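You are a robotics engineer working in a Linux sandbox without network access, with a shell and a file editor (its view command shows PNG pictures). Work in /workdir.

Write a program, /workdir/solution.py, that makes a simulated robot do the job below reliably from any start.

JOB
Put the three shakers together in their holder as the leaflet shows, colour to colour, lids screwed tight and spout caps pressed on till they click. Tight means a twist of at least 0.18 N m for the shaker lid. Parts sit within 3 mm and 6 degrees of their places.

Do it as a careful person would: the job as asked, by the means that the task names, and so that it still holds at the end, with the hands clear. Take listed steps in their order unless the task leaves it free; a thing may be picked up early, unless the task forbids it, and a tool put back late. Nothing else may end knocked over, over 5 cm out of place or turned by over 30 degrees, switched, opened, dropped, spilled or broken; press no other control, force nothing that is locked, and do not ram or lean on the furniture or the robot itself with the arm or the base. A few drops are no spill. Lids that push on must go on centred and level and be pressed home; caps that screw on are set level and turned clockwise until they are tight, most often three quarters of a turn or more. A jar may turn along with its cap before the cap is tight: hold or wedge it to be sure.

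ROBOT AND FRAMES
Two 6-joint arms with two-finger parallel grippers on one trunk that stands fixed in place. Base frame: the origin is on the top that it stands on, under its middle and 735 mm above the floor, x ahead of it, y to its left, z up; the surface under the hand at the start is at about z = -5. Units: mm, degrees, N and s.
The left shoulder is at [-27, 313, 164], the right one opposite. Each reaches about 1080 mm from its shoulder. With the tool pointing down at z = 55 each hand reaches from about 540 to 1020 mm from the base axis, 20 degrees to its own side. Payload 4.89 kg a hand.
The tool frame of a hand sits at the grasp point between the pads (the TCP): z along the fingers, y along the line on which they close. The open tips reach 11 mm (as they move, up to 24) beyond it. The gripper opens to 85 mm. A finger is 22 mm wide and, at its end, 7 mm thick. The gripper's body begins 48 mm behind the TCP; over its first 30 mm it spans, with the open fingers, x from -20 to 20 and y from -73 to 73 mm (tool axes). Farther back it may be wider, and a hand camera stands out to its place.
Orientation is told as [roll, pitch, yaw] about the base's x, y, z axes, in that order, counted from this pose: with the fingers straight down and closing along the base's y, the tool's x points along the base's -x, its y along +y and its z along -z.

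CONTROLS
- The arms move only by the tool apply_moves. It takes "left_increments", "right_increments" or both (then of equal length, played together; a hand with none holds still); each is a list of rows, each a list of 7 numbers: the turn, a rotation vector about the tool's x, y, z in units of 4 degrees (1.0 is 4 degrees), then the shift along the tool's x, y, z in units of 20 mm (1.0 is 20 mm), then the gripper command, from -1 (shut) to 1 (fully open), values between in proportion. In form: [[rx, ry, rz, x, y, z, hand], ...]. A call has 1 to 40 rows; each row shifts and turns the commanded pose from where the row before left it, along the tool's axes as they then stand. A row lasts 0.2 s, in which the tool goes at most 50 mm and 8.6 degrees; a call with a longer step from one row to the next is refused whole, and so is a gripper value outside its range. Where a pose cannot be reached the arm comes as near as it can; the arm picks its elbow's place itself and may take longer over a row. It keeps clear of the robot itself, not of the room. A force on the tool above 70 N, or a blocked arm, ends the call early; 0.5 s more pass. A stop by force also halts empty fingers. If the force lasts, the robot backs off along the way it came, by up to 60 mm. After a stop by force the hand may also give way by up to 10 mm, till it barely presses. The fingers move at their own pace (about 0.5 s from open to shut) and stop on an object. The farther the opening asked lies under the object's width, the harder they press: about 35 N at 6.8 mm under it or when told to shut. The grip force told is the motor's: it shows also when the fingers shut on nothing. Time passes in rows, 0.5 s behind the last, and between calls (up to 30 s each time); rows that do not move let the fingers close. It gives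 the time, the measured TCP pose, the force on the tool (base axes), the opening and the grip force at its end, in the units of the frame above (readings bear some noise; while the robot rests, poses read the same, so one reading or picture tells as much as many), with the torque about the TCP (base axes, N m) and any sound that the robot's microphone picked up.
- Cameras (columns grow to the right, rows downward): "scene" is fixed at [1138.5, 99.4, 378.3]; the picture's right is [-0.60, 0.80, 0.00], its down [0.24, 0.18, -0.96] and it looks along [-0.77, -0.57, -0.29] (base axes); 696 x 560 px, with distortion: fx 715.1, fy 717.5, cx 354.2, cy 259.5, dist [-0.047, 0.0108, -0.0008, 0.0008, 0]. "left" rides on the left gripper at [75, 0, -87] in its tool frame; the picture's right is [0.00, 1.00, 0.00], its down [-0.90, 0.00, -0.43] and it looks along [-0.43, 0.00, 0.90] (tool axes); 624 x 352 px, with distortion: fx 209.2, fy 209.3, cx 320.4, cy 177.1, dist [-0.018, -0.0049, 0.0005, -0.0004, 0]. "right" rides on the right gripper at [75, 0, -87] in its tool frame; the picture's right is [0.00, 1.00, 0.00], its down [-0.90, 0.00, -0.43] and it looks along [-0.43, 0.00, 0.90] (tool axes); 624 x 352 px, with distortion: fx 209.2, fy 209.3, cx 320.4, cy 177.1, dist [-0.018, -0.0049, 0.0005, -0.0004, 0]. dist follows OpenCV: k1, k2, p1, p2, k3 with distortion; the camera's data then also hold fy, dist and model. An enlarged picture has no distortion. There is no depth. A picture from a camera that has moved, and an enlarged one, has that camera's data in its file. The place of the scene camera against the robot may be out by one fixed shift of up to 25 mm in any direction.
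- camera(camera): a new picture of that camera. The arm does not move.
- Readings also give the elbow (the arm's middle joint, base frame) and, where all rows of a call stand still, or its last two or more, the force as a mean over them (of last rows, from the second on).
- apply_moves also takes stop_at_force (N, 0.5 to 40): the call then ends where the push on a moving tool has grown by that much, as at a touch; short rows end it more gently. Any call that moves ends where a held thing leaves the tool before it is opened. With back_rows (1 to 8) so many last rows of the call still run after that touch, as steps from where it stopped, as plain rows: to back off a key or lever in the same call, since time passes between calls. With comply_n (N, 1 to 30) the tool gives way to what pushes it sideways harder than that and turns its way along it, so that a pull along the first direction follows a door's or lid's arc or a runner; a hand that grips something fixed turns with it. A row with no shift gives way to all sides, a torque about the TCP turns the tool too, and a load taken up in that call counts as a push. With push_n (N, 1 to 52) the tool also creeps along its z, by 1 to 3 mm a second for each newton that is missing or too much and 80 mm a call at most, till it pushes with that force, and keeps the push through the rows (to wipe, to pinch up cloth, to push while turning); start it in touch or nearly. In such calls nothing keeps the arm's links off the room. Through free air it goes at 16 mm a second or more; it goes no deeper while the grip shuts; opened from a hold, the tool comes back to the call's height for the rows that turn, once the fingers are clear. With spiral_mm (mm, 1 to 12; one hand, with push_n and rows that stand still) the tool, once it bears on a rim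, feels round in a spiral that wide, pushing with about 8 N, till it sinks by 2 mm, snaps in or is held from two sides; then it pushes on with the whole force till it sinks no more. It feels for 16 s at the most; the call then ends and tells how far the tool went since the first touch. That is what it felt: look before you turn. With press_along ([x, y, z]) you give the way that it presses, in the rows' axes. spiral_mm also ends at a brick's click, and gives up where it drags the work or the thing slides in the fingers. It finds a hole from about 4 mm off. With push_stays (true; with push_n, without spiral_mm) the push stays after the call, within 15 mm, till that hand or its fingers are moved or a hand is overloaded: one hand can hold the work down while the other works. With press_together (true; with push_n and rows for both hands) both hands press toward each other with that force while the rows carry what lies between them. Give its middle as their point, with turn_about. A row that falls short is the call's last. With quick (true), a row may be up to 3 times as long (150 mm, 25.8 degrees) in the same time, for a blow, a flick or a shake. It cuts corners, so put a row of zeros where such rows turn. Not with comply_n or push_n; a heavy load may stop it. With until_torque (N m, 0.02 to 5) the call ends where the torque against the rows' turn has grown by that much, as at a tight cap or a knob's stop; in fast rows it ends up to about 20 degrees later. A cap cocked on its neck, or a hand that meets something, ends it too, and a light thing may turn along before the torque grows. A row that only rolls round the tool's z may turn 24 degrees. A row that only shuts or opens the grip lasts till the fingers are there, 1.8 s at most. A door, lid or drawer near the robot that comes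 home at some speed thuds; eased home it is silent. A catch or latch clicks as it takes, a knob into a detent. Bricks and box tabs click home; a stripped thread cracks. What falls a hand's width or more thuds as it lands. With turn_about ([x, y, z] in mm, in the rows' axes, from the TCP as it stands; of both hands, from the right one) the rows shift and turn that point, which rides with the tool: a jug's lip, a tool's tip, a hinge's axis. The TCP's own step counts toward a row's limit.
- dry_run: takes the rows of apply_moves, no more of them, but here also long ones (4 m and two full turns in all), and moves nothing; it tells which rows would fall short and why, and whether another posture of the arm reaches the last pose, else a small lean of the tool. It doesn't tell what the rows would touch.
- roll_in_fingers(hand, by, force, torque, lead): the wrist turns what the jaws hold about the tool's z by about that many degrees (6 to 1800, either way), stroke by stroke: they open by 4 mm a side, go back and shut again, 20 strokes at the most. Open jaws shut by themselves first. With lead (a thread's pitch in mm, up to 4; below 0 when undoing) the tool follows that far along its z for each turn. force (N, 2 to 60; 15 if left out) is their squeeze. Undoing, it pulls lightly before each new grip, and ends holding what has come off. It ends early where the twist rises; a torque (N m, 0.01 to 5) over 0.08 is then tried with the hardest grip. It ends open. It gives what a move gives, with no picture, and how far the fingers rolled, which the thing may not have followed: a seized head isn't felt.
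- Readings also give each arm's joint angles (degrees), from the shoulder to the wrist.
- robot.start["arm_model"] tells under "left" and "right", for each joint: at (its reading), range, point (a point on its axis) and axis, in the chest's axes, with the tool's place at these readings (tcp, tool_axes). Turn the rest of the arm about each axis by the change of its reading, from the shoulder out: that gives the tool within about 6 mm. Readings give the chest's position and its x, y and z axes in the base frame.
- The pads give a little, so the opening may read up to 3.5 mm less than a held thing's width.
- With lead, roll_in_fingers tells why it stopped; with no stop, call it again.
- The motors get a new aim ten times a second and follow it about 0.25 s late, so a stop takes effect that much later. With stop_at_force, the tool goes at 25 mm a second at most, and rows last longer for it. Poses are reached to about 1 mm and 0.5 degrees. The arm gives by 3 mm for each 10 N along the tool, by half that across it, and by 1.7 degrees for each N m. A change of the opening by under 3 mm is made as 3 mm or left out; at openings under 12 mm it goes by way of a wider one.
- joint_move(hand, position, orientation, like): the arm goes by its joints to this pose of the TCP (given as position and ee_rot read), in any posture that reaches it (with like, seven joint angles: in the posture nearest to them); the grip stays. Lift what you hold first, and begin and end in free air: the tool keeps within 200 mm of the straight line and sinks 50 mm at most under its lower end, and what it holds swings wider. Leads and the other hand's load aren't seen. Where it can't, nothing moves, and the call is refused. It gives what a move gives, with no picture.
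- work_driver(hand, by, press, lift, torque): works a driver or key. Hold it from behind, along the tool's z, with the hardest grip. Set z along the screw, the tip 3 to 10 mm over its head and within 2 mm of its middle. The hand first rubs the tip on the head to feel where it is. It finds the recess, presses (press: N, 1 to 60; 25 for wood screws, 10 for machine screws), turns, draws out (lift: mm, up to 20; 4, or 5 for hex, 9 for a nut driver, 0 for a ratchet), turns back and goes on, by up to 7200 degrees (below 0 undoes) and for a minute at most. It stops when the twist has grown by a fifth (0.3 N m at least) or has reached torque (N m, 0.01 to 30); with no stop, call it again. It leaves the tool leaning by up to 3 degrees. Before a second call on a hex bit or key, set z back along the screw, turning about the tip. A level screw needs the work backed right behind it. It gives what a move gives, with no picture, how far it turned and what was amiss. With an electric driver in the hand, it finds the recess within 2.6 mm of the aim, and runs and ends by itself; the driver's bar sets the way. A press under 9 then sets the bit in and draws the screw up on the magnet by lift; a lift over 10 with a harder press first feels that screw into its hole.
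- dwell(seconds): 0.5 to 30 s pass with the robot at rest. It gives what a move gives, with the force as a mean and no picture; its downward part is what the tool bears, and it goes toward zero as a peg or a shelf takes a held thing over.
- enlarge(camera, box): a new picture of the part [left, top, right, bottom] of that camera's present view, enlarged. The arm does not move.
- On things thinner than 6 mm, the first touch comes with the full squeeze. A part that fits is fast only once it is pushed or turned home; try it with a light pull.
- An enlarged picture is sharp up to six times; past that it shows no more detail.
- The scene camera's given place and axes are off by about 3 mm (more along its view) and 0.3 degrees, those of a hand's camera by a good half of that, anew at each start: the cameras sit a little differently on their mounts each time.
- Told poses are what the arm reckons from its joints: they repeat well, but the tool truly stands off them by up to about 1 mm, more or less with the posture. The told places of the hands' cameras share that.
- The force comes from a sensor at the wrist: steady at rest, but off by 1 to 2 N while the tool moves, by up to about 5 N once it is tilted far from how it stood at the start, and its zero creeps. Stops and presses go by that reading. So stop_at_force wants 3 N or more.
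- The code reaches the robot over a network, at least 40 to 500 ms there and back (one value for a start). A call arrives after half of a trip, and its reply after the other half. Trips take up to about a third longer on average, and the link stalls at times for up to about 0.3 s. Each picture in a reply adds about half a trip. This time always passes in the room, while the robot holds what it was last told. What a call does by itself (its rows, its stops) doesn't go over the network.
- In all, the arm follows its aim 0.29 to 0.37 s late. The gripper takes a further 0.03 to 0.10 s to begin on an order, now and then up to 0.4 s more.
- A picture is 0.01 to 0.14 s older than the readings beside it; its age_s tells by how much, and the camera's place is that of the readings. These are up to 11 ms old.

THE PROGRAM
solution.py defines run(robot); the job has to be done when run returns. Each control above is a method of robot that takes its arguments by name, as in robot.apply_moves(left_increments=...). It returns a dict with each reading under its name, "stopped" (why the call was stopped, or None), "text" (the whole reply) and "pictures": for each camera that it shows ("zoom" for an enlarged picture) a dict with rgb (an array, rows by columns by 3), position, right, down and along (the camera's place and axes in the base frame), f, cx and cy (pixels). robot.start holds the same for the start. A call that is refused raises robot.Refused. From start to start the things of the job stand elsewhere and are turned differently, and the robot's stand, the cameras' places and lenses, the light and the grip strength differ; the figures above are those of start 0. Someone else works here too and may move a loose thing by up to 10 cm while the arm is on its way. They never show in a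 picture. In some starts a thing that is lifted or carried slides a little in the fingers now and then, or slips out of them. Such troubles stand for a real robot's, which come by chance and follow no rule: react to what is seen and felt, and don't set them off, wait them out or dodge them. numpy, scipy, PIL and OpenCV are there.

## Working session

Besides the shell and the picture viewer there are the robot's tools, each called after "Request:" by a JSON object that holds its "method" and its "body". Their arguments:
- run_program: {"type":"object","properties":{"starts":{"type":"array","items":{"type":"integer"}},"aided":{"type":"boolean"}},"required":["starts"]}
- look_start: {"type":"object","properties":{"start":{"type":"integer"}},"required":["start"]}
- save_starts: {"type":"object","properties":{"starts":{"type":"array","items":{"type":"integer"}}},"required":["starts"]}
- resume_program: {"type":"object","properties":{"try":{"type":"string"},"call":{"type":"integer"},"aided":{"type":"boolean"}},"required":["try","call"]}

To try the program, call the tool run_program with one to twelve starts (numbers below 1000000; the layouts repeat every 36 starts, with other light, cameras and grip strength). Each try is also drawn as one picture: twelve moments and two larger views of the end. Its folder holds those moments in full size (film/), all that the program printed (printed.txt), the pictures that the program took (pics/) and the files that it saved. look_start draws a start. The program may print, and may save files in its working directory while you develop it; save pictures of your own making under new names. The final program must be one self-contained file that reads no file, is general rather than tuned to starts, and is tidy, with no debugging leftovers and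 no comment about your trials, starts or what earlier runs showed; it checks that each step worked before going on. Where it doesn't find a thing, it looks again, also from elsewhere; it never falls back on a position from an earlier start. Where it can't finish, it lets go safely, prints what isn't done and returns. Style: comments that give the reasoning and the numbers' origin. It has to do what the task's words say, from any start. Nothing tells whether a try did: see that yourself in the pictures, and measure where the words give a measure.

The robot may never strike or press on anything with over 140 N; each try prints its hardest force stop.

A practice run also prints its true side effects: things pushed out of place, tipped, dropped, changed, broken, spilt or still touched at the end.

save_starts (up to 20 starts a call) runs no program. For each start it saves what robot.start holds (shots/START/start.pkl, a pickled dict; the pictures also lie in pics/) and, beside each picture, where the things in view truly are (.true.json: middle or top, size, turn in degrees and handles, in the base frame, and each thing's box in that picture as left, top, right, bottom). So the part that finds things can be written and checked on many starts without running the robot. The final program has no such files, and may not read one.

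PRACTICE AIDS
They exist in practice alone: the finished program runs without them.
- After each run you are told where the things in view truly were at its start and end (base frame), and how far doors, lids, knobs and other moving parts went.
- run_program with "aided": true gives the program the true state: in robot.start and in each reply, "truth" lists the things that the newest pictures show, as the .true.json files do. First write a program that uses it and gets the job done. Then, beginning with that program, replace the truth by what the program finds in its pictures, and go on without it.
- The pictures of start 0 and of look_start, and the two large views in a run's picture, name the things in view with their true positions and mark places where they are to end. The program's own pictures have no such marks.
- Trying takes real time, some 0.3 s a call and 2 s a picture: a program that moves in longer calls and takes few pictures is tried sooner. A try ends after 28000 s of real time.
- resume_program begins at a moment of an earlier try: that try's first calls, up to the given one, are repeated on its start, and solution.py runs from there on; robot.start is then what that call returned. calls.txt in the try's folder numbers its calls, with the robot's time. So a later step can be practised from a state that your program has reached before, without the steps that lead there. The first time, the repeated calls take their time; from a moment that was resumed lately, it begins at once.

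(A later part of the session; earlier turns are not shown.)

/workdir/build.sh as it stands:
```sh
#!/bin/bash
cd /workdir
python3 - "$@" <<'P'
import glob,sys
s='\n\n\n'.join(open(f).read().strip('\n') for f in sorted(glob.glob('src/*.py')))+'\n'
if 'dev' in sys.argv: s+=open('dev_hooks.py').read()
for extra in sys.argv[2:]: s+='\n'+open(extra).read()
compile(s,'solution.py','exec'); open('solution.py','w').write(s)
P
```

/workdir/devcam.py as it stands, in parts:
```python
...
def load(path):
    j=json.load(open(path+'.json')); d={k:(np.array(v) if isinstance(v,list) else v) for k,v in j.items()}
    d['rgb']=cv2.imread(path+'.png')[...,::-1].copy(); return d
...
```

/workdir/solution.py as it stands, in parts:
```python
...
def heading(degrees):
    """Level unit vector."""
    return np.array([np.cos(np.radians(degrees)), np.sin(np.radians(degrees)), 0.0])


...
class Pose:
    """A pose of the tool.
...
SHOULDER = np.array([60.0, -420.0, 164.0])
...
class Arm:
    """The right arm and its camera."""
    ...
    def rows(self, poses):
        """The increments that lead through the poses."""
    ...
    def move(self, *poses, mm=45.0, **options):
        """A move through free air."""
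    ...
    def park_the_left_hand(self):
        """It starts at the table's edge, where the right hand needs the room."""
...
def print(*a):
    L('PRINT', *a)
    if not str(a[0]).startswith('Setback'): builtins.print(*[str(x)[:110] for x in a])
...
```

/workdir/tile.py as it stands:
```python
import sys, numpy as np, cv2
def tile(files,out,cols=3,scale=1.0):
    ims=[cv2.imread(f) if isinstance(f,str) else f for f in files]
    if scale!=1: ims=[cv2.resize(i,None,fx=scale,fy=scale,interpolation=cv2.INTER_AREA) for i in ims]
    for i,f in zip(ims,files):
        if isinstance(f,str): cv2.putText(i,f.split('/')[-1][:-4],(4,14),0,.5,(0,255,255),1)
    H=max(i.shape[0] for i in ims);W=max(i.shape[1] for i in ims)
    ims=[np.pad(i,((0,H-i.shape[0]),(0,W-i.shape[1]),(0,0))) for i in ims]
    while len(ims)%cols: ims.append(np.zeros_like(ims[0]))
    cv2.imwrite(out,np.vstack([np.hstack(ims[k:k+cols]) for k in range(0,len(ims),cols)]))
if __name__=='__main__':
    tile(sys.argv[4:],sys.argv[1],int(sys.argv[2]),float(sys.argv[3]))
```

```bash
cd /workdir; cat src/50_job.py
```

```text
# --------------------------------------------------------------------------------------- the job

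# Places high over the table from which the camera sees all of the area, and from several sides.
# At none of them does the shoulder's housing swing over the table.
LOOKOUTS = [Pose(np.array([x, y, 330.0]), yaw) for x, y, yaw in (
    (590, -620, 0), (470, -560, 90), (340, -280, 0), (600, -280, 0), (820, -300, 0),
    (800, -340, -90), (790, -450, -160), (790, -600, 0), (780, -540, 90))]
OVER_ALL = 165.0    # TCP height at which the tips pass 25 over a bottle, the tallest loose thing
GOOD_MATCH = 0.55   # share of a part's edge that has to be seen where it is expected
MOST_SETBACKS = 7   # on any one step, before that shaker is given up

# Height of a part's foot over the foot of the part that takes it (measured): when first set on,
# and when home. And how far it then reaches into or over that part.
SET_ON = {CAGE: 102.0, LID: 111.7, CAP: 22.2}
HOME = {CAGE: 102.0, LID: 106.7, CAP: 20.8}
OVERLAP = {BOTTLE: 30.0, CAGE: 18.0, LID: 11.0, CAP: 13.0}
PITCH = 3.0         # of the lid's thread
TIGHT = 0.35        # N m: twice what is asked, and well under the 0.6 at which the pads slip
LEANS = (-40, 52)   # beyond these the camera or the hand's other side meets the table


def lowest_tip(pose, gap):
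    return pose.points(grid((-11, 11), [0], [tip_reach(gap)]))[:, 2].min()


def grasp_pose(part, yaw, lean):
    """Where the tool takes a part, with the jaws' line square to the part's axis."""
    kind, pose = part.kind, Pose(np.zeros(3), yaw, lean)
    if part.upright:
        # A leaning pad takes it nearer to its lower corner, to get as much of it as it can
        touch = pose.points([-11 * np.sin(np.radians(lean)), 0, tip_reach(kind.width)])
        pose = pose.moved(part.foot - touch)
        return pose.moved(Z * (part.foot[2] + kind.tips - lowest_tip(pose, kind.width)))
    touch = pose.points([0, 0, tip_reach(part.width) - kind.radius / 2])
    pose = pose.moved(part.points(Z * kind.waist) - touch)
    return pose.moved(Z * max(max(part.bottom, TABLE) + 3 - lowest_tip(pose, part.width), 0))


def righting_lean(held):
    """The lean at which the held part stands upright."""
    axis = held.axes[:, 2]
    return float(np.degrees(np.arctan2(axis[0], -axis[2])))


def place_pose(held, foot, yaw):
    """Where the tool has to be for the held part to stand upright with its foot there."""
    pose = Pose(np.zeros(3), yaw, righting_lean(held))
    return pose.moved(foot - pose.points(held.foot))


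def every(step, yaw=0.0):
    """Yaws over all of the wrist's range that differ from this one by multiples of the step."""
    return wrap(yaw, step) + np.arange(-360, 361, step)


def grasps_of(part):
    """Ways to take a part, as (pose, opening, cost)."""
    if part.upright:
        # Upright if it can; the camera sees a held part better from above than from its side
        yaws = every(90, bearing(part.axes[:, 0])) if part.kind is BOTTLE else every(15)
        ways = [(grasp_pose(part, yaw, lean), 0.4 * abs(lean) + 3 * (lean < 0))
                for yaw in yaws for lean in (0, 10, -10, 18, -18, 25, -25, 32, -32, 40)]
    else:
        # Leaning such that it can then be turned as far toward upright as possible
        round_about = part.kind is not BOTTLE and not 8 < part.tilt < 172
        yaws = every(30 if round_about else 180, bearing(part.axes[:, 2]))
        ways = []
        for yaw, lean in product(yaws, np.linspace(*LEANS, 11)):
            pose = grasp_pose(part, yaw, lean)
            end = righting_lean(pose.hold(part))
            ways.append((pose, 0.3 * abs(end - np.clip(end, *LEANS)) + 0.05 * abs(lean)))
    return [(pose, part.width + 2 * play, cost + extra)
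            for pose, cost in ways for play, extra in ((9, 0), (4, 4))]


def ranked(world, options, ignore, yaw=0.0):
    """Of (pose, opening, cost), those with room for the hand, also on its way down, as
    (merit, pose, opening) with the best first. The hand's balls overstate it by some 3 mm."""
    def rank(options, heights):
        merits = []
        for pose, opening, cost in options:
            way = [pose] + [within_reach(pose.moved(Z * height)) for height in heights]
            room = min(world.room_for(p, opening, ignore=ignore) for p in way)
            if room > -3:
                merit = min(room, 16) - cost - 0.008 * abs(pose.yaw - yaw) - 10 * (room < 2)
                merits.append((merit, pose, opening, cost))
        return sorted(merits, key=lambda option: -option[0])

    best = rank([option for option in options if wrist_allows(option[0])], ())[:60]
    return [option[:3] for option in rank([option[1:] for option in best], (25, 50, 90))]


class Job:
    def __init__(self, robot):
        self.arm = Arm(robot)
        self.world = None
        self.held = None        # the part in the fingers, in the tool's frame
        self.held_gap = 0.0     # the opening with which it was taken
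        self.rounds = 0         # how often the table has been looked over

    # ---- moving about

    def travel(self, goal, lowest=OVER_ALL):
        """Up, across and down to the goal; by default over all that someone could have moved."""
        arm, held = self.arm, self.held
        way = self.world.route(arm.pose, goal, arm.gap if held else arm.opening, held, lowest)
        if way is None:
            raise Setback("there is no clear way")
        # The repeated poses let the arm, which lags, catch up at the corners
        across = way if held else way[::2]
        arm.move(way[0], *across, way[-1], way[-1], goal, mm=30 if held else 48)

    def choose(self, options, ignore):
        """Of (pose, opening, cost), the roomiest for its cost that the arm can get to."""
        now = self.arm.pose
        for _, pose, opening in ranked(self.world, options, ignore, now.yaw):
            way = [within_reach(now.toward(pose, share).at_height(OVER_ALL + 40))
                   for share in (0, 0.5, 1)]
            if all(way) and self.arm.reaches(way + [pose]):
                return pose, opening
        raise Setback("the hand has no room there")

    # ---- looking

    def look_round(self):
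        """Pictures of the whole table; each time from somewhat other places."""
        arm, views = self.arm, []
        shift = heading(137 * self.rounds) * 50 * (self.rounds > 0)
        self.rounds += 1
        first = np.argmin([length(pose.at - arm.pose.at) for pose in LOOKOUTS])
        for pose in LOOKOUTS[first:] + LOOKOUTS[:first]:
            if self.world:
                self.travel(self.world.vantage(pose.moved(shift)) or arm.pose)
            else:
                pose = within_reach(pose.moved(shift))
                arm.move(arm.pose.at_height(max(arm.pose.at[2], pose.at[2])), pose)
            views.append(arm.look())
        return views

    def learn_the_table(self):
        views = []
        for _ in range(2):
            views += self.look_round()
            self.arm.lens.white = white_from_table(views)
            holder = find_holder(views, AREA)
            if holder:
                self.world = World(holder, find_leaflet(views, holder))
                self.survey(views)
                return
        raise Setback("the holder was not found")

    def calibrate(self):
        """Looks at the holder's dots from two heights, with the wrist turned all round."""
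        arm, world = self.arm, self.world
        dots = np.vstack([world.holder.dot_of(c) + ring(22, 0) for c in COLOURS])
        sights = []
        for extra in (0, 30):
            for yaw, height in ((90, 200), (90, 55), (0, 55), (-90, 200), (-90, 55), (-170, 55)):
                pose = Pose(world.holder.dot + Z * (height + extra), yaw)
                self.travel(world.raised_clear(pose, OPEN), 0.0)
                sights.append(arm.look(dots))
            world.holder, scatter = calibrate(sights, world.holder, arm.lens)
            if scatter < 0.4:
                return
        raise Setback("the holder's dots could not be measured")

    def inspect(self, guess):
        """Looks closely at a guess; gives the part if that is what stands upright there."""
        self.travel(self.world.vantage(Pose(guess.foot, 0.0).at_height(300)) or self.arm.pose)
        view = self.arm.look_at(guess, 30)
        x, y, _ = guess.foot
        again = find_blobs([view], guess.kind, guess.colour, (x - 25, x + 25, y - 25, y + 25))
        part, match = max((fit_upright([view], start, (0, 30, 60))
                           for start in [guess] + [part for _, part in again[:1]]),
                          key=lambda fit: fit[1])
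        return part if match > (GOOD_MATCH if part.kind is BOTTLE else 0.7) else None

    def examine(self, kind, colour, near):
        """Looks at a point from three sides, as slantwise as what stands round it allows;
        gives the part if that is what lies there."""
        world, views = self.world, []
        reach = np.hypot(kind.radius, kind.height / 2) + 25
        for side in bearing(near - SHOULDER) + np.array([95, -20, -135]):
            for behind, aside in product((200, 130, 60), (0, 30, -30)):
                # The camera rides 75 behind the TCP
                at = near + heading(side + aside) * (75 - behind)
                pose = world.vantage(Pose(at, side + aside).at_height(near[2] + 200))
                if pose and world.in_sight(pose.points(CAMERA), near, kind.radius):
                    break
            self.travel(pose or self.arm.pose)
            views.append(self.arm.look(near + reach * np.vstack([np.eye(3), -np.eye(3)])))
        part, match = fit_any(views, kind, colour, near)
        return part if match > GOOD_MATCH else None

    def survey(self, views, any_way_up=False):
        """Finds the parts that are not in place, and maps the rest of the table."""
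        world = self.world
        before, world.loose = world.loose, []
        hidden = world.clouds(world.placed)
        guesses = [guess for kind, colour in dict.fromkeys(world.missing())
                   for guess in find_blobs(views, kind, colour, AREA, hidden=hidden)]
        world.suspects = [guess for _, guess in sorted(guesses, key=lambda guess: -guess[0])]
        # What shows where it was needs no second look; that comes when it is picked
        for part in before:
            if any((guess.kind, guess.colour) == (part.kind, part.colour)
                   and length(guess.foot - part.foot) < 10 for guess in world.suspects):
                world.loose.append(part)
        for guess in world.suspects:
            name = (guess.kind, guess.colour)
            things = world.holder.boxes[:1] + [part.box for part in world.loose]
            if name in world.missing() and min(b.distance(guess.foot + Z * 8) for b in things) > 6:
                part = self.examine(*name, guess.middle) if any_way_up else self.inspect(guess)
                world.loose += [part] if part else []
        for name in world.missing() if any_way_up else ():
            self.find_fallen(views, *name)
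        world.suspects = []
        world.map_the_rest(views)

    def find_fallen(self, views, kind, colour):
        """Examines the best patches of the colour that nothing known accounts for."""
        world = self.world
        hidden = world.clouds(world.loose + world.placed)
        hidden += [world.holder.dot_of(c) + ring(10, 0) for c in COLOURS]
        size = min(kind.radius, kind.height / 2)
        lump = replace(kind, blob=(size / 2, np.hypot(kind.radius, kind.height / 2) + 6, 0, 0))
        spots = [spot for z in (TABLE, Holder.TOP, Holder.FLOOR + BOTTLE.height)
                 for spot in find_blobs(views, lump, colour, AREA, z + size, hidden)]
        for _, spot in sorted(spots, key=lambda spot: -spot[0])[:3]:
            part = self.examine(kind, colour, spot.foot)
            if part:
                world.loose.append(part)
                return

    def measure(self, part, turns=()):
        """Takes a new look at a part that is in view, and notes where it is."""
        view = self.arm.look_at(part)
        seen, match = (fit_upright([view], part, turns) if part.upright else
                       fit_edges([view], part, [slide(X, 3), slide(Y, 3), swing(Z, 4)]))
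        if match < GOOD_MATCH - 0.1:
            raise Setback(f"the {part} is not where it was")
        part.foot, part.axes = seen.foot, seen.axes

    def seat_of(self, kind, colour, heights=SET_ON):
        """Where the foot of that part of a shaker goes."""
        if kind is BOTTLE:
            return self.world.holder.pocket_of(colour)
        under = self.world.stacks[colour][KINDS.index(LID if kind is CAP else BOTTLE)]
        return under.points(Z * heights[kind])

    def seen_in_seat(self, kind, colour, heights=SET_ON):
        """Looks at that seat of a shaker; gives the part if it sits there."""
        part = Part(kind, "white" if kind is CAGE else colour, self.seat_of(kind, colour, heights),
                    turn(Z, self.world.holder.yaw))
        view = self.arm.look_at(part)
        if kind is CAP:     # its edges hardly show against the lid; its height is felt later
            spout = hollowness(view, self.world.stacks[colour][2], *LID.creases[0])
            return part if spout < 0.25 else None
        seen, match = fit_edges([view], part, [slide(X, 2), slide(Y, 2), slide(Z, 3),
                                               swing(X, 3), swing(Y, 3)])
        # Judged by the top, for the foot is hidden
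        off = length(seen.points(Z * kind.height) - part.points(Z * kind.height))
        if match < GOOD_MATCH or off > 5 or seen.tilt > 6:
            return None
        return fit_upright([view], part)[0]

    def check_shakers(self):
        """Looks at the top of each shaker: is the last part still there, or the next one too?"""
        world = self.world
        for colour, parts in world.stacks.items():
            pose = Pose(world.holder.pocket_of(colour) + Z * 200, world.holder.yaw - 90)
            self.travel(world.raised_clear(pose, OPEN))
            known = len(parts)
            del parts[world.progress(colour):]
            for kind in KINDS[len(parts):][:1]:
                part = self.seen_in_seat(kind, colour)
                if part:
                    part.home = kind in (BOTTLE, CAGE)
                    parts.append(part)
            while 0 < len(parts) <= known and parts[-1].home and not self.seen_in_seat(
                    parts[-1].kind, colour, HOME):
                parts.pop()

    # ---- taking and putting

    def close_on(self, part):
        arm = self.arm
        arm.grip(0)
        # The pads give, so the opening may read up to 3.5 under the width; a cage tapers by 7
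        if not (-4 if part.upright else -9) < arm.gap - part.width < 2:
            gap = arm.gap
            arm.grip(part.width + 16)
            raise Setback(f"the fingers closed to {gap} mm on the {part}")

    def pick(self, part):
        """Takes a part. It is looked at again and again on the way, for it may be moved."""
        arm, kind = self.arm, part.kind
        grasp, arm.opening = self.choose(grasps_of(part), [part])
        planned = replace(part)
        just_over = Z * (part.top + 10 - lowest_tip(grasp, part.width))

        def aim():
            turned = 0.0
            if kind is BOTTLE and part.upright:
                turned = wrap(bearing(part.axes[:, 0]) - grasp.yaw, 90)
            if length(part.foot - planned.foot) > 7 or abs(turned) > 8:
                raise Setback(f"the {part} has been moved")
            return grasp_pose(part, grasp.yaw + turned, grasp.lean)

        self.travel(within_reach(grasp.at_height(max(OVER_ALL, (grasp.at + just_over)[2]))))
        self.world.loose.remove(part)
        self.measure(part, (0, 30, 60))
        arm.feel_to(aim().moved(just_over))
        self.measure(part)
        arm.settle(aim().moved(just_over), 1.0)
        arm.feel_to(aim())
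        self.measure(part)
        arm.settle(aim(), 0.8)
        self.close_on(part)
        if part.upright:
            part.axes = turn(Z, arm.pose.yaw)       # the pads have squared a bottle to themselves
            seen, match = fit_upright([arm.look_at(part)], part)
            part = seen if match > GOOD_MATCH else part
        self.held, self.held_gap = arm.pose.hold(part), arm.gap

    def check_grip(self):
        """The fingers close further if a part slips out, or slides to its neck or spout."""
        if self.arm.gap < self.held_gap - 4:
            raise Setback(f"the {self.held} has slipped")

    def measure_held(self):
        self.check_grip()
        guess = self.arm.pose.carry(self.held)
        view = self.arm.look_at(guess.moved(-Z * guess.kind.slide / 3))
        seen, match = fit_held(view, guess)
        if match < GOOD_MATCH - 0.1:
            raise Setback(f"the {guess} does not show in the fingers as it was taken")
        self.held = view.hand.hold(seen)

    def let_go(self, opening):
        """Opens, and rises till the tips are 12 over the part."""
        arm = self.arm
        top = arm.pose.carry(self.held).top
        arm.grip(opening)
        self.held = None
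        arm.move(arm.pose.moved(Z * (top + 12 - lowest_tip(arm.pose, opening))), mm=15)

    def put_down(self):
        """Sets the held part on a free bit of table, as nearly upright as the hand can turn it.
        Gives the place of its middle."""
        arm, world, held = self.arm, self.world, self.held
        upright = righting_lean(held)
        options = []
        for rank, spot in enumerate(world.free_spots(arm.pose.at)[:5]):
            for yaw, share in product(every(30), (1.0, 0.9, 0.75, 0.0)):
                lean = arm.pose.lean + share * (np.clip(upright, *LEANS) - arm.pose.lean)
                pose = Pose(np.zeros(3), yaw, lean)
                pose = pose.moved(spot - pose.carry(held).middle)
                low = min(pose.carry(held).bottom, lowest_tip(pose, arm.gap))
                options.append((pose.moved(Z * (TABLE - low)), self.held_gap + 18,
                                0.6 * abs(upright - lean) + 2 * rank))
        seat, opening = self.choose(options, [])
        self.travel(world.raised_clear(seat, arm.gap, held) or seat.moved(Z * 60), 0.0)
        arm.through([seat.moved(-Z * 10)], 3, stop_at_force=4)
        self.let_go(opening)
        return seat.carry(held).middle

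    def set_aside(self, part):
        """Moves a part to a free bit of table, righting it as far as can be in one go."""
        self.pick(part)
        self.measure_held()
        seen = self.examine(part.kind, part.colour, self.put_down())
        if seen is None:
            raise Setback(f"the {part} does not show where it was put down")
        self.world.loose.append(seen)
        return seen

    def make_room(self):
        """Sets aside the parts that the shakers would box in, as between holder and leaflet."""
        world = self.world

        def ease(table, part):
            return max([merit for merit, _, _ in ranked(table, grasps_of(part), [part])] + [-30])

        for part in list(world.loose):
            if part.kind is not BOTTLE and world.holder.boxes[0].distance(part.middle) < 70:
                if ease(world.when_finished(), part) < min(6, ease(world, part) - 3):
                    self.set_aside(part)

    def place(self, colour):
        """Carries the held part to the shaker of that colour, sets it on and looks at it."""
        arm, world, kind = self.arm, self.world, self.held.kind
        foot = self.seat_of(kind, colour)
        seat, opening = self.choose(
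            [(place_pose(self.held, foot, yaw), kind.width + 2 * play, cost)
             for yaw in every(90 if kind is BOTTLE else 15, world.holder.yaw)
             for play, cost in ((7, 0), (3, 4))], world.stacks[colour])
        just_over = Z * (OVERLAP[kind] + 5)
        stage = seat.moved(just_over)
        if kind in (LID, CAP):      # beside the shaker it does not show against its own colour
            front = world.holder.front
            stage = stage.moved(front * 45 * np.sign((arm.pose.at - foot) @ front))
        self.travel(world.raised_clear(stage, arm.gap, self.held) or stage, 0.0)
        for attempt in range(3):
            self.measure_held()
            seat = place_pose(self.held, foot, seat.yaw)
            if attempt == 0:
                arm.move(seat.at_height(max(arm.pose.at[2], (seat.at + just_over)[2] + 8)), mm=25)
                arm.feel_to(seat.moved(just_over))
            arm.settle(seat.moved(just_over))
            if self.lower(seat, feel_round=attempt > 0):
                break
            arm.move(seat.moved(just_over + Z * 10), mm=15)
        else:
            raise Setback(f"the {self.held} does not go into its seat")
        self.let_go(opening)
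        part = self.seen_in_seat(kind, colour)
        if part is None:
            raise Setback(f"the {kind.name} does not show in its seat")
        part.home = kind in (BOTTLE, CAGE)
        world.stacks[colour].append(part)

    def lower(self, seat, feel_round):
        """Lowers the held part, giving way sideways; says whether it got to its seat.

        A part that catches on an edge mostly goes on once the push has been eased.
        """
        arm = self.arm
        for push in range(3):
            if push == 2 and feel_round:
                arm.push(10, spiral_mm=4)
            arm.through([arm.pose.at_height(seat.at[2] - 6)], 3, comply_n=3,
                        stop_at_force=12 if self.held.kind is BOTTLE else 5)
            self.check_grip()
            if arm.pose.at[2] - seat.at[2] < 3:
                return True
        return False

    # ---- screwing and pressing

    def screw(self, colour):
        """Turns the lid clockwise, a wrist's range at a time, till the twist is TIGHT."""
        arm, lid = self.arm, self.world.stacks[colour][-1]
        arm.opening = opening = LID.width + 14
        grasp = grasp_pose(lid, 0.0, 0.0)
        grasp = replace(grasp, yaw=posture(grasp).wrist + WRIST_RANGE)
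        self.travel(grasp.moved(Z * 45))
        arm.settle(grasp.moved(Z * 20), 1.0)
        arm.feel_to(grasp)
        turned = 0.0
        # The thread takes a turn and a half; a lid that spins on has not caught it
        while turned < 1000:
            arm.through([grasp.moved(-Z * PITCH * min(turned, 540) / 360)], degrees=20)
            arm.settle(grasp.moved(-Z * PITCH * min(turned, 540) / 360), 0.6)
            self.close_on(lid)
            tight = self.stroke(8.0 if turned == 0 else 4.0)
            turned += max(grasp.yaw - arm.pose.yaw, 100)
            arm.grip(opening)
            if tight:
                break
        arm.move(arm.pose.moved(Z * 45), mm=15)
        seen = self.seen_in_seat(LID, colour, HOME)
        if not tight or seen is None:
            raise Setback(f"the {lid} did not screw home")
        lid.foot, lid.home = seen.foot, True

    def stroke(self, spin):
        """Turns the gripped lid by spin degrees a row; says whether it got tight."""
        arm = self.arm
        rest, stopped = arm.twist, None
        while not stopped and arm.wrist < 140:
            stopped = arm.push(6, [spin] * int(min(40, (148 - arm.wrist) / spin)), until_torque=0.12)
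        # That stop springs back, so the last degrees go in plain steps: about 0.1 N m each
        for _ in range(12 if stopped else 0):
            arm.through([replace(arm.pose, yaw=arm.pose.yaw - 1.2)])
            if arm.twist - rest >= TIGHT:
                return True
        return False

    def press(self, colour):
        """Presses on the cap's top with the shut finger tips, harder each time, till it clicks."""
        arm, cap = self.arm, self.world.stacks[colour][-1]
        top = cap.points(Z * (CAP.height + tip_reach(0)))
        pose, _ = self.choose([(Pose(top, yaw), 0.0, 0.0) for yaw in every(15)],
                              self.world.stacks[colour])
        arm.grip(0)
        arm.sounds.clear()
        self.travel(pose.moved(Z * 16))
        arm.settle(pose.moved(Z * 8), 0.8)
        arm.through([pose.moved(-Z * 5)], 2, stop_at_force=4)
        loose_by = arm.pose.at[2] - pose.at[2]
        for force in (20, 32, 42, 52) if abs(loose_by) < 3.5 else ():
            arm.push(force, [0.0] * 6)
            if any("snap" in sound or "click" in sound for sound in arm.sounds):
                cap.home = True
                break
        arm.move(pose.moved(Z * 30), mm=15)
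        if not cap.home:
            raise Setback(f"the {cap} did not click on")

    # ---- the whole

    def candidates(self, colour):
        """The loose parts that could go on that shaker next."""
        kind = KINDS[min(len(self.world.stacks[colour]), len(KINDS) - 1)]
        return [part for part in self.world.loose
                if part.kind is kind and part.colour in (colour, "white")]

    def advance(self, colour):
        """Does the next step on the shaker of that colour."""
        world = self.world
        kind = KINDS[world.progress(colour)]
        if kind is BOTTLE:
            self.make_room()
        if len(world.stacks[colour]) == world.progress(colour):
            part = min(self.candidates(colour), default=None,
                       key=lambda part: length(part.foot - self.arm.pose.at))
            if part is None:
                raise Setback(f"no {kind.name} was found for the {colour} shaker")
            # Each go turns a fallen part by a right angle at most
            for _ in range(4):
                part = part if part.upright else self.set_aside(part)
            if not part.upright:
                raise Setback(f"the {part} could not be stood up")
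            self.pick(part)
            self.place(colour)
        if kind is LID:
            self.screw(colour)
        if kind is CAP:
            self.press(colour)

    def clear_the_hand(self):
        """Lets go safely of whatever is held, and rises."""
        arm = self.arm
        if self.held and arm.gap > 3:
            self.put_down()
        self.held = None
        arm.move(within_reach(arm.pose.at_height(max(arm.pose.at[2], OVER_ALL + 40))))
        arm.grip(OPEN)

    def recover(self):
        """After a setback: empties the hand, and finds out anew where everything is."""
        self.clear_the_hand()
        self.check_shakers()
        self.survey(self.look_round(), any_way_up=True)

    def next_step(self, setbacks):
        """The earliest step that is left, as (number, colour). One that has failed waits for the
        others of its number; parts near the shoulder go first, as they hem the arm in."""
        def urgency(step):
            nearest = min([length((part.foot - SHOULDER)[:2]) for part in self.candidates(step[1])],
                          default=0)
            return step[0], setbacks[step], nearest

        steps = [(self.world.progress(colour), colour) for colour in COLOURS]
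        return min((s for s in steps if setbacks[s] < MOST_SETBACKS), key=urgency, default=None)

    def do_all(self):
        """Works through the leaflet's steps, each for all three shakers, and looks at the
        shakers after each."""
        self.arm.park_the_left_hand()
        self.learn_the_table()
        self.calibrate()
        setbacks, checked = Counter(), 0
        unsure = bool(self.world.missing())
        while checked < len(KINDS) and (step := self.next_step(setbacks)):
            try:
                if unsure:
                    self.recover()
                elif step[0] > checked:
                    before = self.left_undone()
                    self.check_shakers()
                    if self.left_undone() != before:
                        raise Setback("the shakers are not as they were left")
                    checked = step[0]
                else:
                    self.advance(step[1])
                unsure = False
            except (Setback, self.arm.robot.Refused) as why:
                print(f"Setback: {why}")
                setbacks[step] += 1
                unsure = True

    def left_undone(self):
        if self.world is None:
            return ["nothing has been put together"]
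        return [f"{colour} shaker: {', '.join(k.name for k in KINDS[self.world.progress(colour):])}"
                for colour in COLOURS if self.world.progress(colour) < len(KINDS)]


def run(robot):
    job = Job(robot)
    for stage in (job.do_all, job.clear_the_hand):
        try:
            stage()
        except (Setback, robot.Refused) as why:
            print(f"Stopped: {why}")
    undone = job.left_undone()
    print("Not done: " + "; ".join(undone) if undone else "All three shakers are put together.")
```

```bash
cd /workdir; cat dev_hooks.py drop.py summ.py t7.py
```

```text
# ---- DEV HOOKS
import builtins, traceback, sys, time as _time
_log = open('log.txt', 'w'); _n = [0]; _job = [None]
np.set_printoptions(precision=1, suppress=True)
def L(*a):
    t = _job[0].arm.reply['time'] if _job[0] is not None and hasattr(_job[0], 'arm') else 0
    builtins.print(f'{t:6.1f}', *a, file=_log, flush=True)
def print(*a):
    L('PRINT', *a)
    if not str(a[0]).startswith('Setback'): builtins.print(*[str(x)[:110] for x in a])
def _overlay(view, parts, txt):
    im = np.ascontiguousarray(np.asarray(view.picture['rgb'])[..., ::-1]).copy()
    for p in parts:
        own, n, o = outline(view, p)
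        for q, oo in zip(view.project(p.points(own))[::2], o[::2]):
            if np.all(np.abs(q) < 5000): cv2.circle(im, (int(q[0]*16), int(q[1]*16)), 12, (0,255,255) if oo else (255,0,255), -1, shift=4)
    cv2.putText(im, txt, (4, im.shape[0]-6), 0, .5, (0,0,0), 3); cv2.putText(im, txt, (4, im.shape[0]-6), 0, .5, (255,255,255), 1)
    _n[0] += 1; cv2.imwrite(f'ov{_n[0]:03d}.jpg', im); return _n[0]
import pickle
_fits = []
def _wrapfit(name):
    f = globals()[name]
    def g(views, guess, *a, **k):
        r = f(views, guess, *a, **k); who = sys._getframe(1).f_code.co_name
        if who not in ('fit_upright', 'calibrate', 'fit_any', 'fit_held') and (who != '<genexpr>' or name == 'fit_upright') and r:
            views = views if isinstance(views, list) else [views]; guess = guess if isinstance(guess, Part) else r[0]
            for v in views[1:]: _overlay(v, [r[0]], who)
            p, m = r; n = _overlay(views[0], [p], f'{who} {p} {m:.2f}')
            v = views[0]; _fits.append((n, who, p.kind.name, p.colour, p.foot.copy(), p.axes.copy(), m, {k: x for k, x in v.picture.items() if k != 'rgb'}, cv2.imencode('.png', np.asarray(v.picture['rgb']))[1], v.hand.at, v.hand.angles, v.gap))
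            L(f'  see[{n}] {who} {p} foot', p.foot, 'd', p.foot - guess.foot, f'tilt {p.tilt:.1f} m {m:.2f}')
        return r
    globals()[name] = g
for _k in ('fit_edges', 'fit_upright', 'fit_any', 'fit_held'):
    if _k in globals(): _wrapfit(_k)
_play = Arm.play
def _p(self, rows, **o):
    r = _play(self, rows, **o); R = self.reply; p = self.pose
    extra = [l[:70] for l in R['text'].split('\n') if l.startswith(('heard', 'the right'))]
    if o or r or extra or sys._getframe(1).f_code.co_name == 'grip' or abs(R['right_ft_torque'][2]) > .1:
        L('    mv', len(rows), ' '.join(f'{k[:6]}={v}' for k, v in o.items() if k != 'press_along'), p.at, p.angles, 'F', R['right_ft_force'], 'Tz', R['right_ft_torque'][2], 'gap', self.gap, (r or '')[:130].replace('(right hand)', '').split(';')[0], *extra)
    return r
Arm.play = _p
def _wrapm(name):
    f = getattr(Job, name)
    def g(self, *a, **k):
        _job[0] = self
        if name != 'choose' and name != 'lower': L(name, *[getattr(x, 'name', x) for x in a if not isinstance(x, (list, Pose, float))])
        try: r = f(self, *a, **k)
        except Setback as e:
            if not getattr(e, 'logged', 0): L('SETBACK in', name, e); e.logged = 1
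            raise
        if name == 'choose': L('  chose', r[0].at, r[0].angles, r[1], 'room %.1f' % self.world.room_for(r[0], r[1], ignore=a[1]))
        if name == 'lower': L('  short %.1f' % (self.arm.pose.at[2] - a[0].at[2]), r)
        if name == 'check_shakers': L('  stacks', [[p.home for p in s] for s in self.world.stacks.values()])
        if name == 'calibrate': L(self.world.holder, self.arm.lens.white.round(2).tolist(), self.arm.lens.error.round(2).tolist())
        if name == 'survey':
            L('  loose', len(self.world.loose), 'clutter', self.world.clutter.n); np.save(f'clutter{_n[0]}.npy', self.world.clutter.data); L('  ', self.world.leaflet[:1] and self.world.leaflet[0].middle, self.world.leaflet[:1] and round(bearing(self.world.leaflet[0].axes[:, 0])))
        return r
    setattr(Job, name, g)
for _k in ('learn_the_table', 'calibrate', 'survey', 'pick', 'place', 'screw', 'press', 'choose', 'lower', 'put_down', 'recover', 'check_shakers', 'find_fallen', 'examine', 'set_aside'):
    if hasattr(Job, _k): _wrapm(_k)
_route = World.route
def _r(self, start, goal, gap, held=None, lowest=0.0):
    t = _time.process_time(); w = _route(self, start, goal, gap, held, lowest)
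    if held and w: L('  route', len(w), 'foot z', [int(p.carry(held).balls[:, 2].min()) for p in w[::2]], 'cpu %.1f' % (_time.process_time() - t))
    return w
World.route = _r
_ho = hollowness
def hollowness(view, part, radius, z):
    r = _ho(view, part, radius, z)
    if sys._getframe(1).f_code.co_name == 'seen_in_seat': L('  spout[%d] %.2f' % (_overlay(view, [], 'spout'), r))
    return r
_fa = fit_any; _anys = []
def fit_any(views, kind, colour, near):
    t = _time.process_time(); r = _fa(views, kind, colour, near); tr = [x for x in _truth[0] if x['name'].endswith(kind.name)]
    tr = min(tr, key=lambda x: length(np.array(x['centre']) - near), default=None)
    if tr: L('  TRUE', tr['centre'], 'tilt', tr['tilt'], 'err %.1f %.0f' % (length(r[0].middle - tr['centre']), r[0].tilt - tr['tilt']), 'cpu %.1f' % (_time.process_time() - t))
    _anys.append((_n[0], kind.name, colour, near, tr, [({k: x for k, x in v.picture.items() if k != 'rgb'}, cv2.imencode('.png', np.asarray(v.picture['rgb']))[1], v.hand.at, v.hand.angles, v.gap) for v in views]))
    return r
_truth = [[]]
class _Spy:
    def __init__(self, robot): self._r = robot
    def __getattr__(self, k):
        f = getattr(self._r, k)
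        if k not in ('camera', 'enlarge'): return f
        def g(**a):
            r = f(**a); t = r.get('truth'); t = t.get('things', t) if isinstance(t, dict) else t
            if t: _truth[0] = t
            return r
        return g
_run = run
def run(robot):
    try: _run(_Spy(robot))
    except Exception:
        L(traceback.format_exc()); builtins.print('CRASH', traceback.format_exc()[-200:])
    L('END'); pickle.dump((_job[0].arm.lens.white, _job[0].arm.lens.error, _fits), open('fits.pkl', 'wb')); pickle.dump((_job[0].arm.lens.white, _job[0].arm.lens.error, _anys), open('anys.pkl', 'wb'))
# dev only: lets parts fall on the way, to test the recovery
_rng = [None]; _dropped = set(); _travel = Job.travel
def _t(self, goal, lowest=OVER_ALL):
    arm, held = self.arm, self.held
    if _rng[0] is None: _rng[0] = np.random.default_rng(int(abs(arm.lens.white[0]) * 1e6))
    rng = _rng[0]; who = sys._getframe(1).f_code.co_name
    if held is None or who != 'place' or (held.kind.name, held.colour, len(self.world.placed)) in _dropped: return _travel(self, goal, lowest)
    _dropped.add((held.kind.name, held.colour, len(self.world.placed)))
    if rng.random() > DROP[held.kind.name]: return _travel(self, goal, lowest)
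    way = self.world.route(arm.pose, goal, arm.gap, held, lowest)
    last, path = arm.pose, []
    for pose in [way[0], *way]: path += last.steps_to(pose, 30); last = pose
    k = int(rng.integers(2, max(min(len(path) - 1, 9), 3))); rows = arm.rows(path[:k + 2])
    for row in rows[k - 1:]: row[6] = 2 * (arm.gap + 12) / OPEN - 1
    arm.play(rows); L('DROP', held, 'foot', arm.pose.carry(held).foot); arm.grip(0)
    raise Setback('dropped on purpose')
Job.travel = _t
DROP = dict(bottle=.45, cage=.45, lid=.45, cap=.45)
import sys,glob,re,collections
for d in sorted(glob.glob(sys.argv[1]),key=lambda d:int(d.split('start')[-1])):
    L=open(d+'/log.txt').read().splitlines()
    c=collections.Counter(re.sub(r' in row \d+ \(right hand\)','',l.split('Setback: ')[1])[:60] for l in L if 'PRINT Setback' in l)
    fin=[l.split('PRINT ')[1] for l in L if 'PRINT' in l and 'Setback' not in l]
    print(d.split('start')[-1],L[-1].split()[0],'aside',sum('set_aside' in l for l in L),fin,dict(c))
from devview import *
import sys
def world(dot,lm,lyaw,clutter):
    h=Holder(np.array([*dot,31.]),0.,('blue','green','red'))
    yaw=lyaw+180; axes=turn(Z,yaw)@turn(X,26.8); edge=np.array([*lm,128.])-axes@[0,-1.5,148.5]
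    w=World(h,Leaflet(edge,yaw))
    for c in COLOURS:
        f=h.pocket_of(c); w.stacks[c]=[Part(BOTTLE,c,f),Part(LID,c,f+Z*106.7),Part(CAP,c,f+Z*127.5)]
    if clutter: w.clutter=cKDTree(np.load(clutter))
    return w
for name,dot,lm,ly,cap in (('48',(565,-460.6),(507,-713),-178,(554,-562)),('48',(565,-460.6),(507,-713),-178,(612,-563)),('50',(565,-460.6),(589,-730),-169,(659,-555)),('50',(565,-460.6),(589,-730),-169,(505,-559))):
    for cl in (None,sorted(glob.glob(f'runs/018_start{name}/clutter*.npy'),key=lambda f:int(f.split('clutter')[1][:-4]))[0]):
        w=world(dot,lm,ly,cl); p=Part(CAP,'red',np.array([*cap,-5.]))
        r=sorted(((w.room_for(po,op),po.yaw,po.lean,op) for po,op,c in grasps_of(p) if wrist_allows(po)),reverse=True)
        print(name,cap,bool(cl),np.round(r[:3],1).tolist())
import matplotlib
```

```bash
cd /workdir; cat > probe.py <<'E'
import pickle
def run(robot):
    arm = Arm(robot); arm.park_the_left_hand()
    arm.move(Pose(np.array([510., -420, 300]), 0))
    out = []
    for az in (0, 35):
      for z in (15, 50, 90, 130, 170, 230, 300):
        for yaw, lean in [(0, 0), (90, 0), (-90, 0), (-160, 0)] + [(y, l) for y in (0, 45, 90, -45, -90, -135, -160, 135) for l in (-25, -10, 10, 25, 40)]:
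            if az and (lean not in (0, 10) or z not in (15, 90, 170)): continue
            rs = np.arange(400, 109, -10)
            poses = [Pose(SHOULDER * [1, 1, 0] + heading(az) * r + Z * z, yaw + az, lean) for r in rs]
            t = robot.dry_run(right_increments=arm.rows(poses))['text']
            out.append((az, z, yaw, lean, t))
    pickle.dump(out, open('probe.pkl', 'wb'))
    pickle.dump(robot.start['arm_model'], open('model.pkl', 'wb'))
    print(out[0][-1][:900])
E
./build.sh x probe.py; tail -5 solution.py; grep -n "fell short\|SETBACK" runs/020_start54/log.txt | head -5
```

```text
            t = robot.dry_run(right_increments=arm.rows(poses))['text']
            out.append((az, z, yaw, lean, t))
    pickle.dump(out, open('probe.pkl', 'wb'))
    pickle.dump(robot.start['arm_model'], open('model.pkl', 'wb'))
    print(out[0][-1][:900])
61: 172.2 SETBACK in place the arm fell short of its aim
62: 172.2 PRINT Setback: the arm fell short of its aim
65: 172.2 SETBACK in choose the hand has no room there
69: 172.2 SETBACK in choose the hand has no room there
73: 172.2 SETBACK in choose the hand has no room there
```

Request:
{"method": "run_program", "body": {"starts": [0]}}

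```text
start 0: the program ran to its end; ended at 22 s after 347 calls; force stops 0; side effects: none; picture: runs/021_start0/film.png
truly, at the start (base frame, mm): shaker bottle middle [300.0, -550.0, 55.0], turned 122.0 degrees; mixing cage middle [360.0, -320.0, 12.0], turned -168.0 degrees; shaker bottle middle [503.0, -293.0, 55.0], turned 82.0 degrees; mixing cage middle [555.0, -377.0, 12.0], turned 172.0 degrees; shaker bottle middle [273.0, -235.0, 55.0], turned -76.0 degrees; mixing cage middle [412.0, -395.0, 12.0], turned -5.0 degrees; shaker lid middle [739.0, -541.0, 13.0], turned 70.0 degrees; spout cap middle [694.0, -277.0, 5.0], turned 10.0 degrees; shaker lid middle [284.0, -400.0, 13.0], turned 70.0 degrees; spout cap middle [651.0, -357.0, 5.0], turned 43.0 degrees; shaker lid middle [727.0, -429.0, 13.0], turned 167.0 degrees; spout cap middle [317.0, -471.0, 5.0], turned 137.0 degrees; leaflet middle [504.0, -717.0, 128.0], turned -176.0 degrees; whisk middle [853.0, -525.0, 59.0], turned -180.0 degrees; post sleeve middle [853.0, -475.0, 60.0], turned -180.0 degrees; post sleeve middle [853.0, -425.0, 60.0], turned -180.0 degrees
truly, at the end (base frame, mm): shaker bottle middle [300.0, -550.0, 55.0], turned 122.0 degrees; mixing cage middle [360.0, -320.0, 12.0], turned -168.0 degrees; shaker bottle middle [503.0, -293.0, 55.0], turned 82.0 degrees; mixing cage middle [555.0, -377.0, 12.0], turned 172.0 degrees; shaker bottle middle [273.0, -235.0, 55.0], turned -76.0 degrees; mixing cage middle [412.0, -395.0, 12.0], turned -5.0 degrees; shaker lid middle [739.0, -541.0, 13.0], turned 70.0 degrees; spout cap middle [694.0, -277.0, 5.0], turned 10.0 degrees; shaker lid middle [284.0, -400.0, 13.0], turned 70.0 degrees; spout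 cap middle [651.0, -357.0, 5.0], turned 43.0 degrees; shaker lid middle [727.0, -429.0, 13.0], turned 167.0 degrees; spout cap middle [317.0, -471.0, 5.0], turned 137.0 degrees; leaflet middle [504.0, -717.0, 128.0], turned -176.0 degrees; post sleeve middle [853.0, -425.0, 60.0], turned -180.0 degrees; post sleeve middle [853.0, -475.0, 60.0], turned -180.0 degrees; whisk middle [853.0, -525.0, 59.0], turned -180.0 degrees
right hand would fall short: row 16, 17, 18, 19, 20, 21, 22, 23, 24, 25, 26, 27, 28, 29, 30 (row 16: the arm would meet the robot's body; short by 8.0 mm and 0.0 degrees; no clear posture reaches the last pose from here)
```

```bash
cd /workdir; cat > t8.py <<'E'
from devview import *
import pickle,re
out=pickle.load(open('runs/021_start0/probe.pkl','rb'))
print(pickle.load(open('runs/021_start0/model.pkl','rb'))['right'])
rs=np.arange(400,109,-10)
T={}
why=set()
for az,z,yaw,lean,t in out:
    m=re.search(r'fall short: row ([\d, ]+) \(row \d+: ([^;]*);',t)
    if not m: r=100;w=''
    else:
        rows=[int(x) for x in m.group(1).split(',')]; r=rs[rows[0]-1]; w=m.group(2); why.add(w)
    T[az,z,yaw,lean]=(r,w)
print(why)
ws=sorted(why)
for az in (0,35):
  keys=sorted({(y,l) for a,z,y,l in T if a==az})
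  for y,l in keys:
    print(az,y,l,[f"{T[az,z,y,l][0]}{'abcdef'[ws.index(T[az,z,y,l][1])] if T[az,z,y,l][1] else ''}" for z in (15,50,90,130,170,230,300) if (az,z,y,l) in T])
print(ws)
E
python3 t8.py | tr -d "'"
```

```text
{at: [-33.7, -5.36, 0.0, 108.58, 103.28, 89.97, -33.69], range: [[-170.0, 170.0], [-95.0, 112.0], [0.0, 0.0], [2.0, 164.0], [-66.0, 273.0], [-170.0, 170.0], [-175.0, 175.0]], point: [[60.0, -420.0, 0.0], [136.6, -305.2, 0.0], [136.6, -305.2, 0.0], [30.8, -392.1, 423.2], [348.3, -603.9, 333.5], [418.8, -498.2, 333.5], [502.1, -553.7, 233.7]], axis: [[0.0, 0.0, 1.0], [0.5549, 0.8319, 0.0], [0.0, 0.0, 0.0], [0.5549, 0.8319, 0.0], [-0.5549, -0.8319, 0.0], [-0.8319, 0.5549, -0.0012], [0.0012, -0.0002, -1.0]], slides: [False, False, False, False, False, False, False], tcp: [502.3, -553.8, 91.6], tool_axes: [[-1.0, 0.0002, -0.0012], [0.0002, 1.0, -0.0002], [0.0012, -0.0002, -1.0]]}
{"the arm cant take that pose from this posture", joint 6 at its end (1 is at the shoulder), "the arm would meet the robots body"}
0 -160 -25 [140c, 120c, 140c, 140c, 130c, 100, 100]
0 -160 -10 [200c, 170c, 170c, 170c, 160c, 150c, 140c]
0 -160 0 [250c, 220c, 200c, 200c, 200c, 190c, 190c]
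0 -160 10 [290c, 270c, 230c, 230c, 240c, 240c, 230c]
0 -160 25 [360c, 340c, 310c, 280c, 280c, 290c, 280c]
0 -160 40 [400c, 400c, 390c, 360c, 320c, 330c, 320c]
0 -135 -25 [170c, 140c, 130c, 140c, 120c, 110c, 100]
0 -135 -10 [220c, 190c, 170c, 180c, 160c, 140c, 140c]
0 -135 10 [280c, 250c, 230c, 230c, 220c, 220c, 210c]
0 -135 25 [320c, 300c, 260c, 260c, 260c, 240c, 180b]
0 -135 40 [350c, 340c, 290c, 290c, 280c, 250c, 180b]
0 -90 -25 [240c, 220c, 180c, 150c, 150c, 120c, 100]
0 -90 -10 [250c, 230c, 170c, 160c, 160c, 150c, 150c]
0 -90 0 [250c, 220c, 190c, 190c, 200c, 190c, 190c]
0 -90 10 [240c, 200c, 200c, 200c, 200c, 180c, 160c]
0 -90 25 [210c, 210c, 210c, 220c, 220c, 190c, 100]
0 -90 40 [200c, 200c, 220c, 230c, 230c, 200c, 100]
0 -45 -25 [330c, 320c, 290c, 250c, 210c, 190c, 190c]
0 -45 -10 [280c, 270c, 230c, 220c, 200c, 200c, 200c]
0 -45 10 [210c, 210c, 200c, 180c, 160c, 160c, 130c]
0 -45 25 [180c, 180c, 170c, 150c, 150c, 130c, 100]
0 -45 40 [140c, 150c, 130c, 150c, 150c, 120c, 100]
0 0 -25 [370c, 360c, 330c, 290c, 290c, 300c, 290c]
0 0 -10 [300c, 280c, 230c, 230c, 240c, 240c, 230c]
0 0 0 [250c, 220c, 190c, 190c, 200c, 190c, 190c]
0 0 10 [200c, 160c, 160c, 160c, 160c, 150c, 140c]
0 0 25 [130c, 130c, 140c, 140c, 140c, 100, 100]
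0 0 40 [100, 100, 110c, 120c, 120c, 100, 100]
0 45 -25 [320c, 300c, 260c, 260c, 260c, 240c, 180b]
0 45 -10 [280c, 250c, 230c, 230c, 220c, 220c, 210c]
0 45 10 [220c, 190c, 170c, 180c, 160c, 140c, 140c]
0 45 25 [170c, 140c, 130c, 140c, 120c, 110c, 100]
0 45 40 [110c, 130c, 100, 120c, 120c, 100, 100]
0 90 -25 [210c, 200c, 210c, 220c, 220c, 190c, 130a]
0 90 -10 [240c, 200c, 200c, 200c, 200c, 180c, 160c]
0 90 0 [250c, 220c, 190c, 190c, 200c, 190c, 190c]
0 90 10 [250c, 230c, 170c, 160c, 160c, 150c, 150c]
0 90 25 [240c, 220c, 180c, 150c, 150c, 120c, 100]
0 90 40 [220c, 210c, 170c, 150c, 140c, 110c, 100]
0 135 -25 [210a, 210a, 210a, 210a, 210a, 210a, 210a]
0 135 -10 [210c, 200a, 200a, 200a, 200a, 200a, 200a]
0 135 10 [280c, 270c, 220c, 200c, 200c, 200c, 200c]
0 135 25 [330c, 320c, 290c, 250c, 190c, 180a, 190c]
0 135 40 [340c, 350c, 340c, 320c, 280c, 180a, 180a]
35 -160 0 [250c, 200c, 190c]
35 -160 10 [290c, 220c, 220c]
35 -135 10 [280c, 230c, 220c]
35 -90 0 [250c, 190c, 180c]
35 -90 10 [240c, 200c, 200c]
35 -45 10 [210c, 200c, 160c]
35 0 0 [250c, 190c, 180c]
35 0 10 [200c, 160c, 160c]
35 45 10 [220c, 170c, 160c]
35 90 0 [250c, 180c, 180c]
35 90 10 [250c, 170c, 160c]
35 135 10 [280c, 220c, 190a]
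[joint 6 at its end (1 is at the shoulder), "the arm cant take that pose from this posture", "the arm would meet the robots body"]
```

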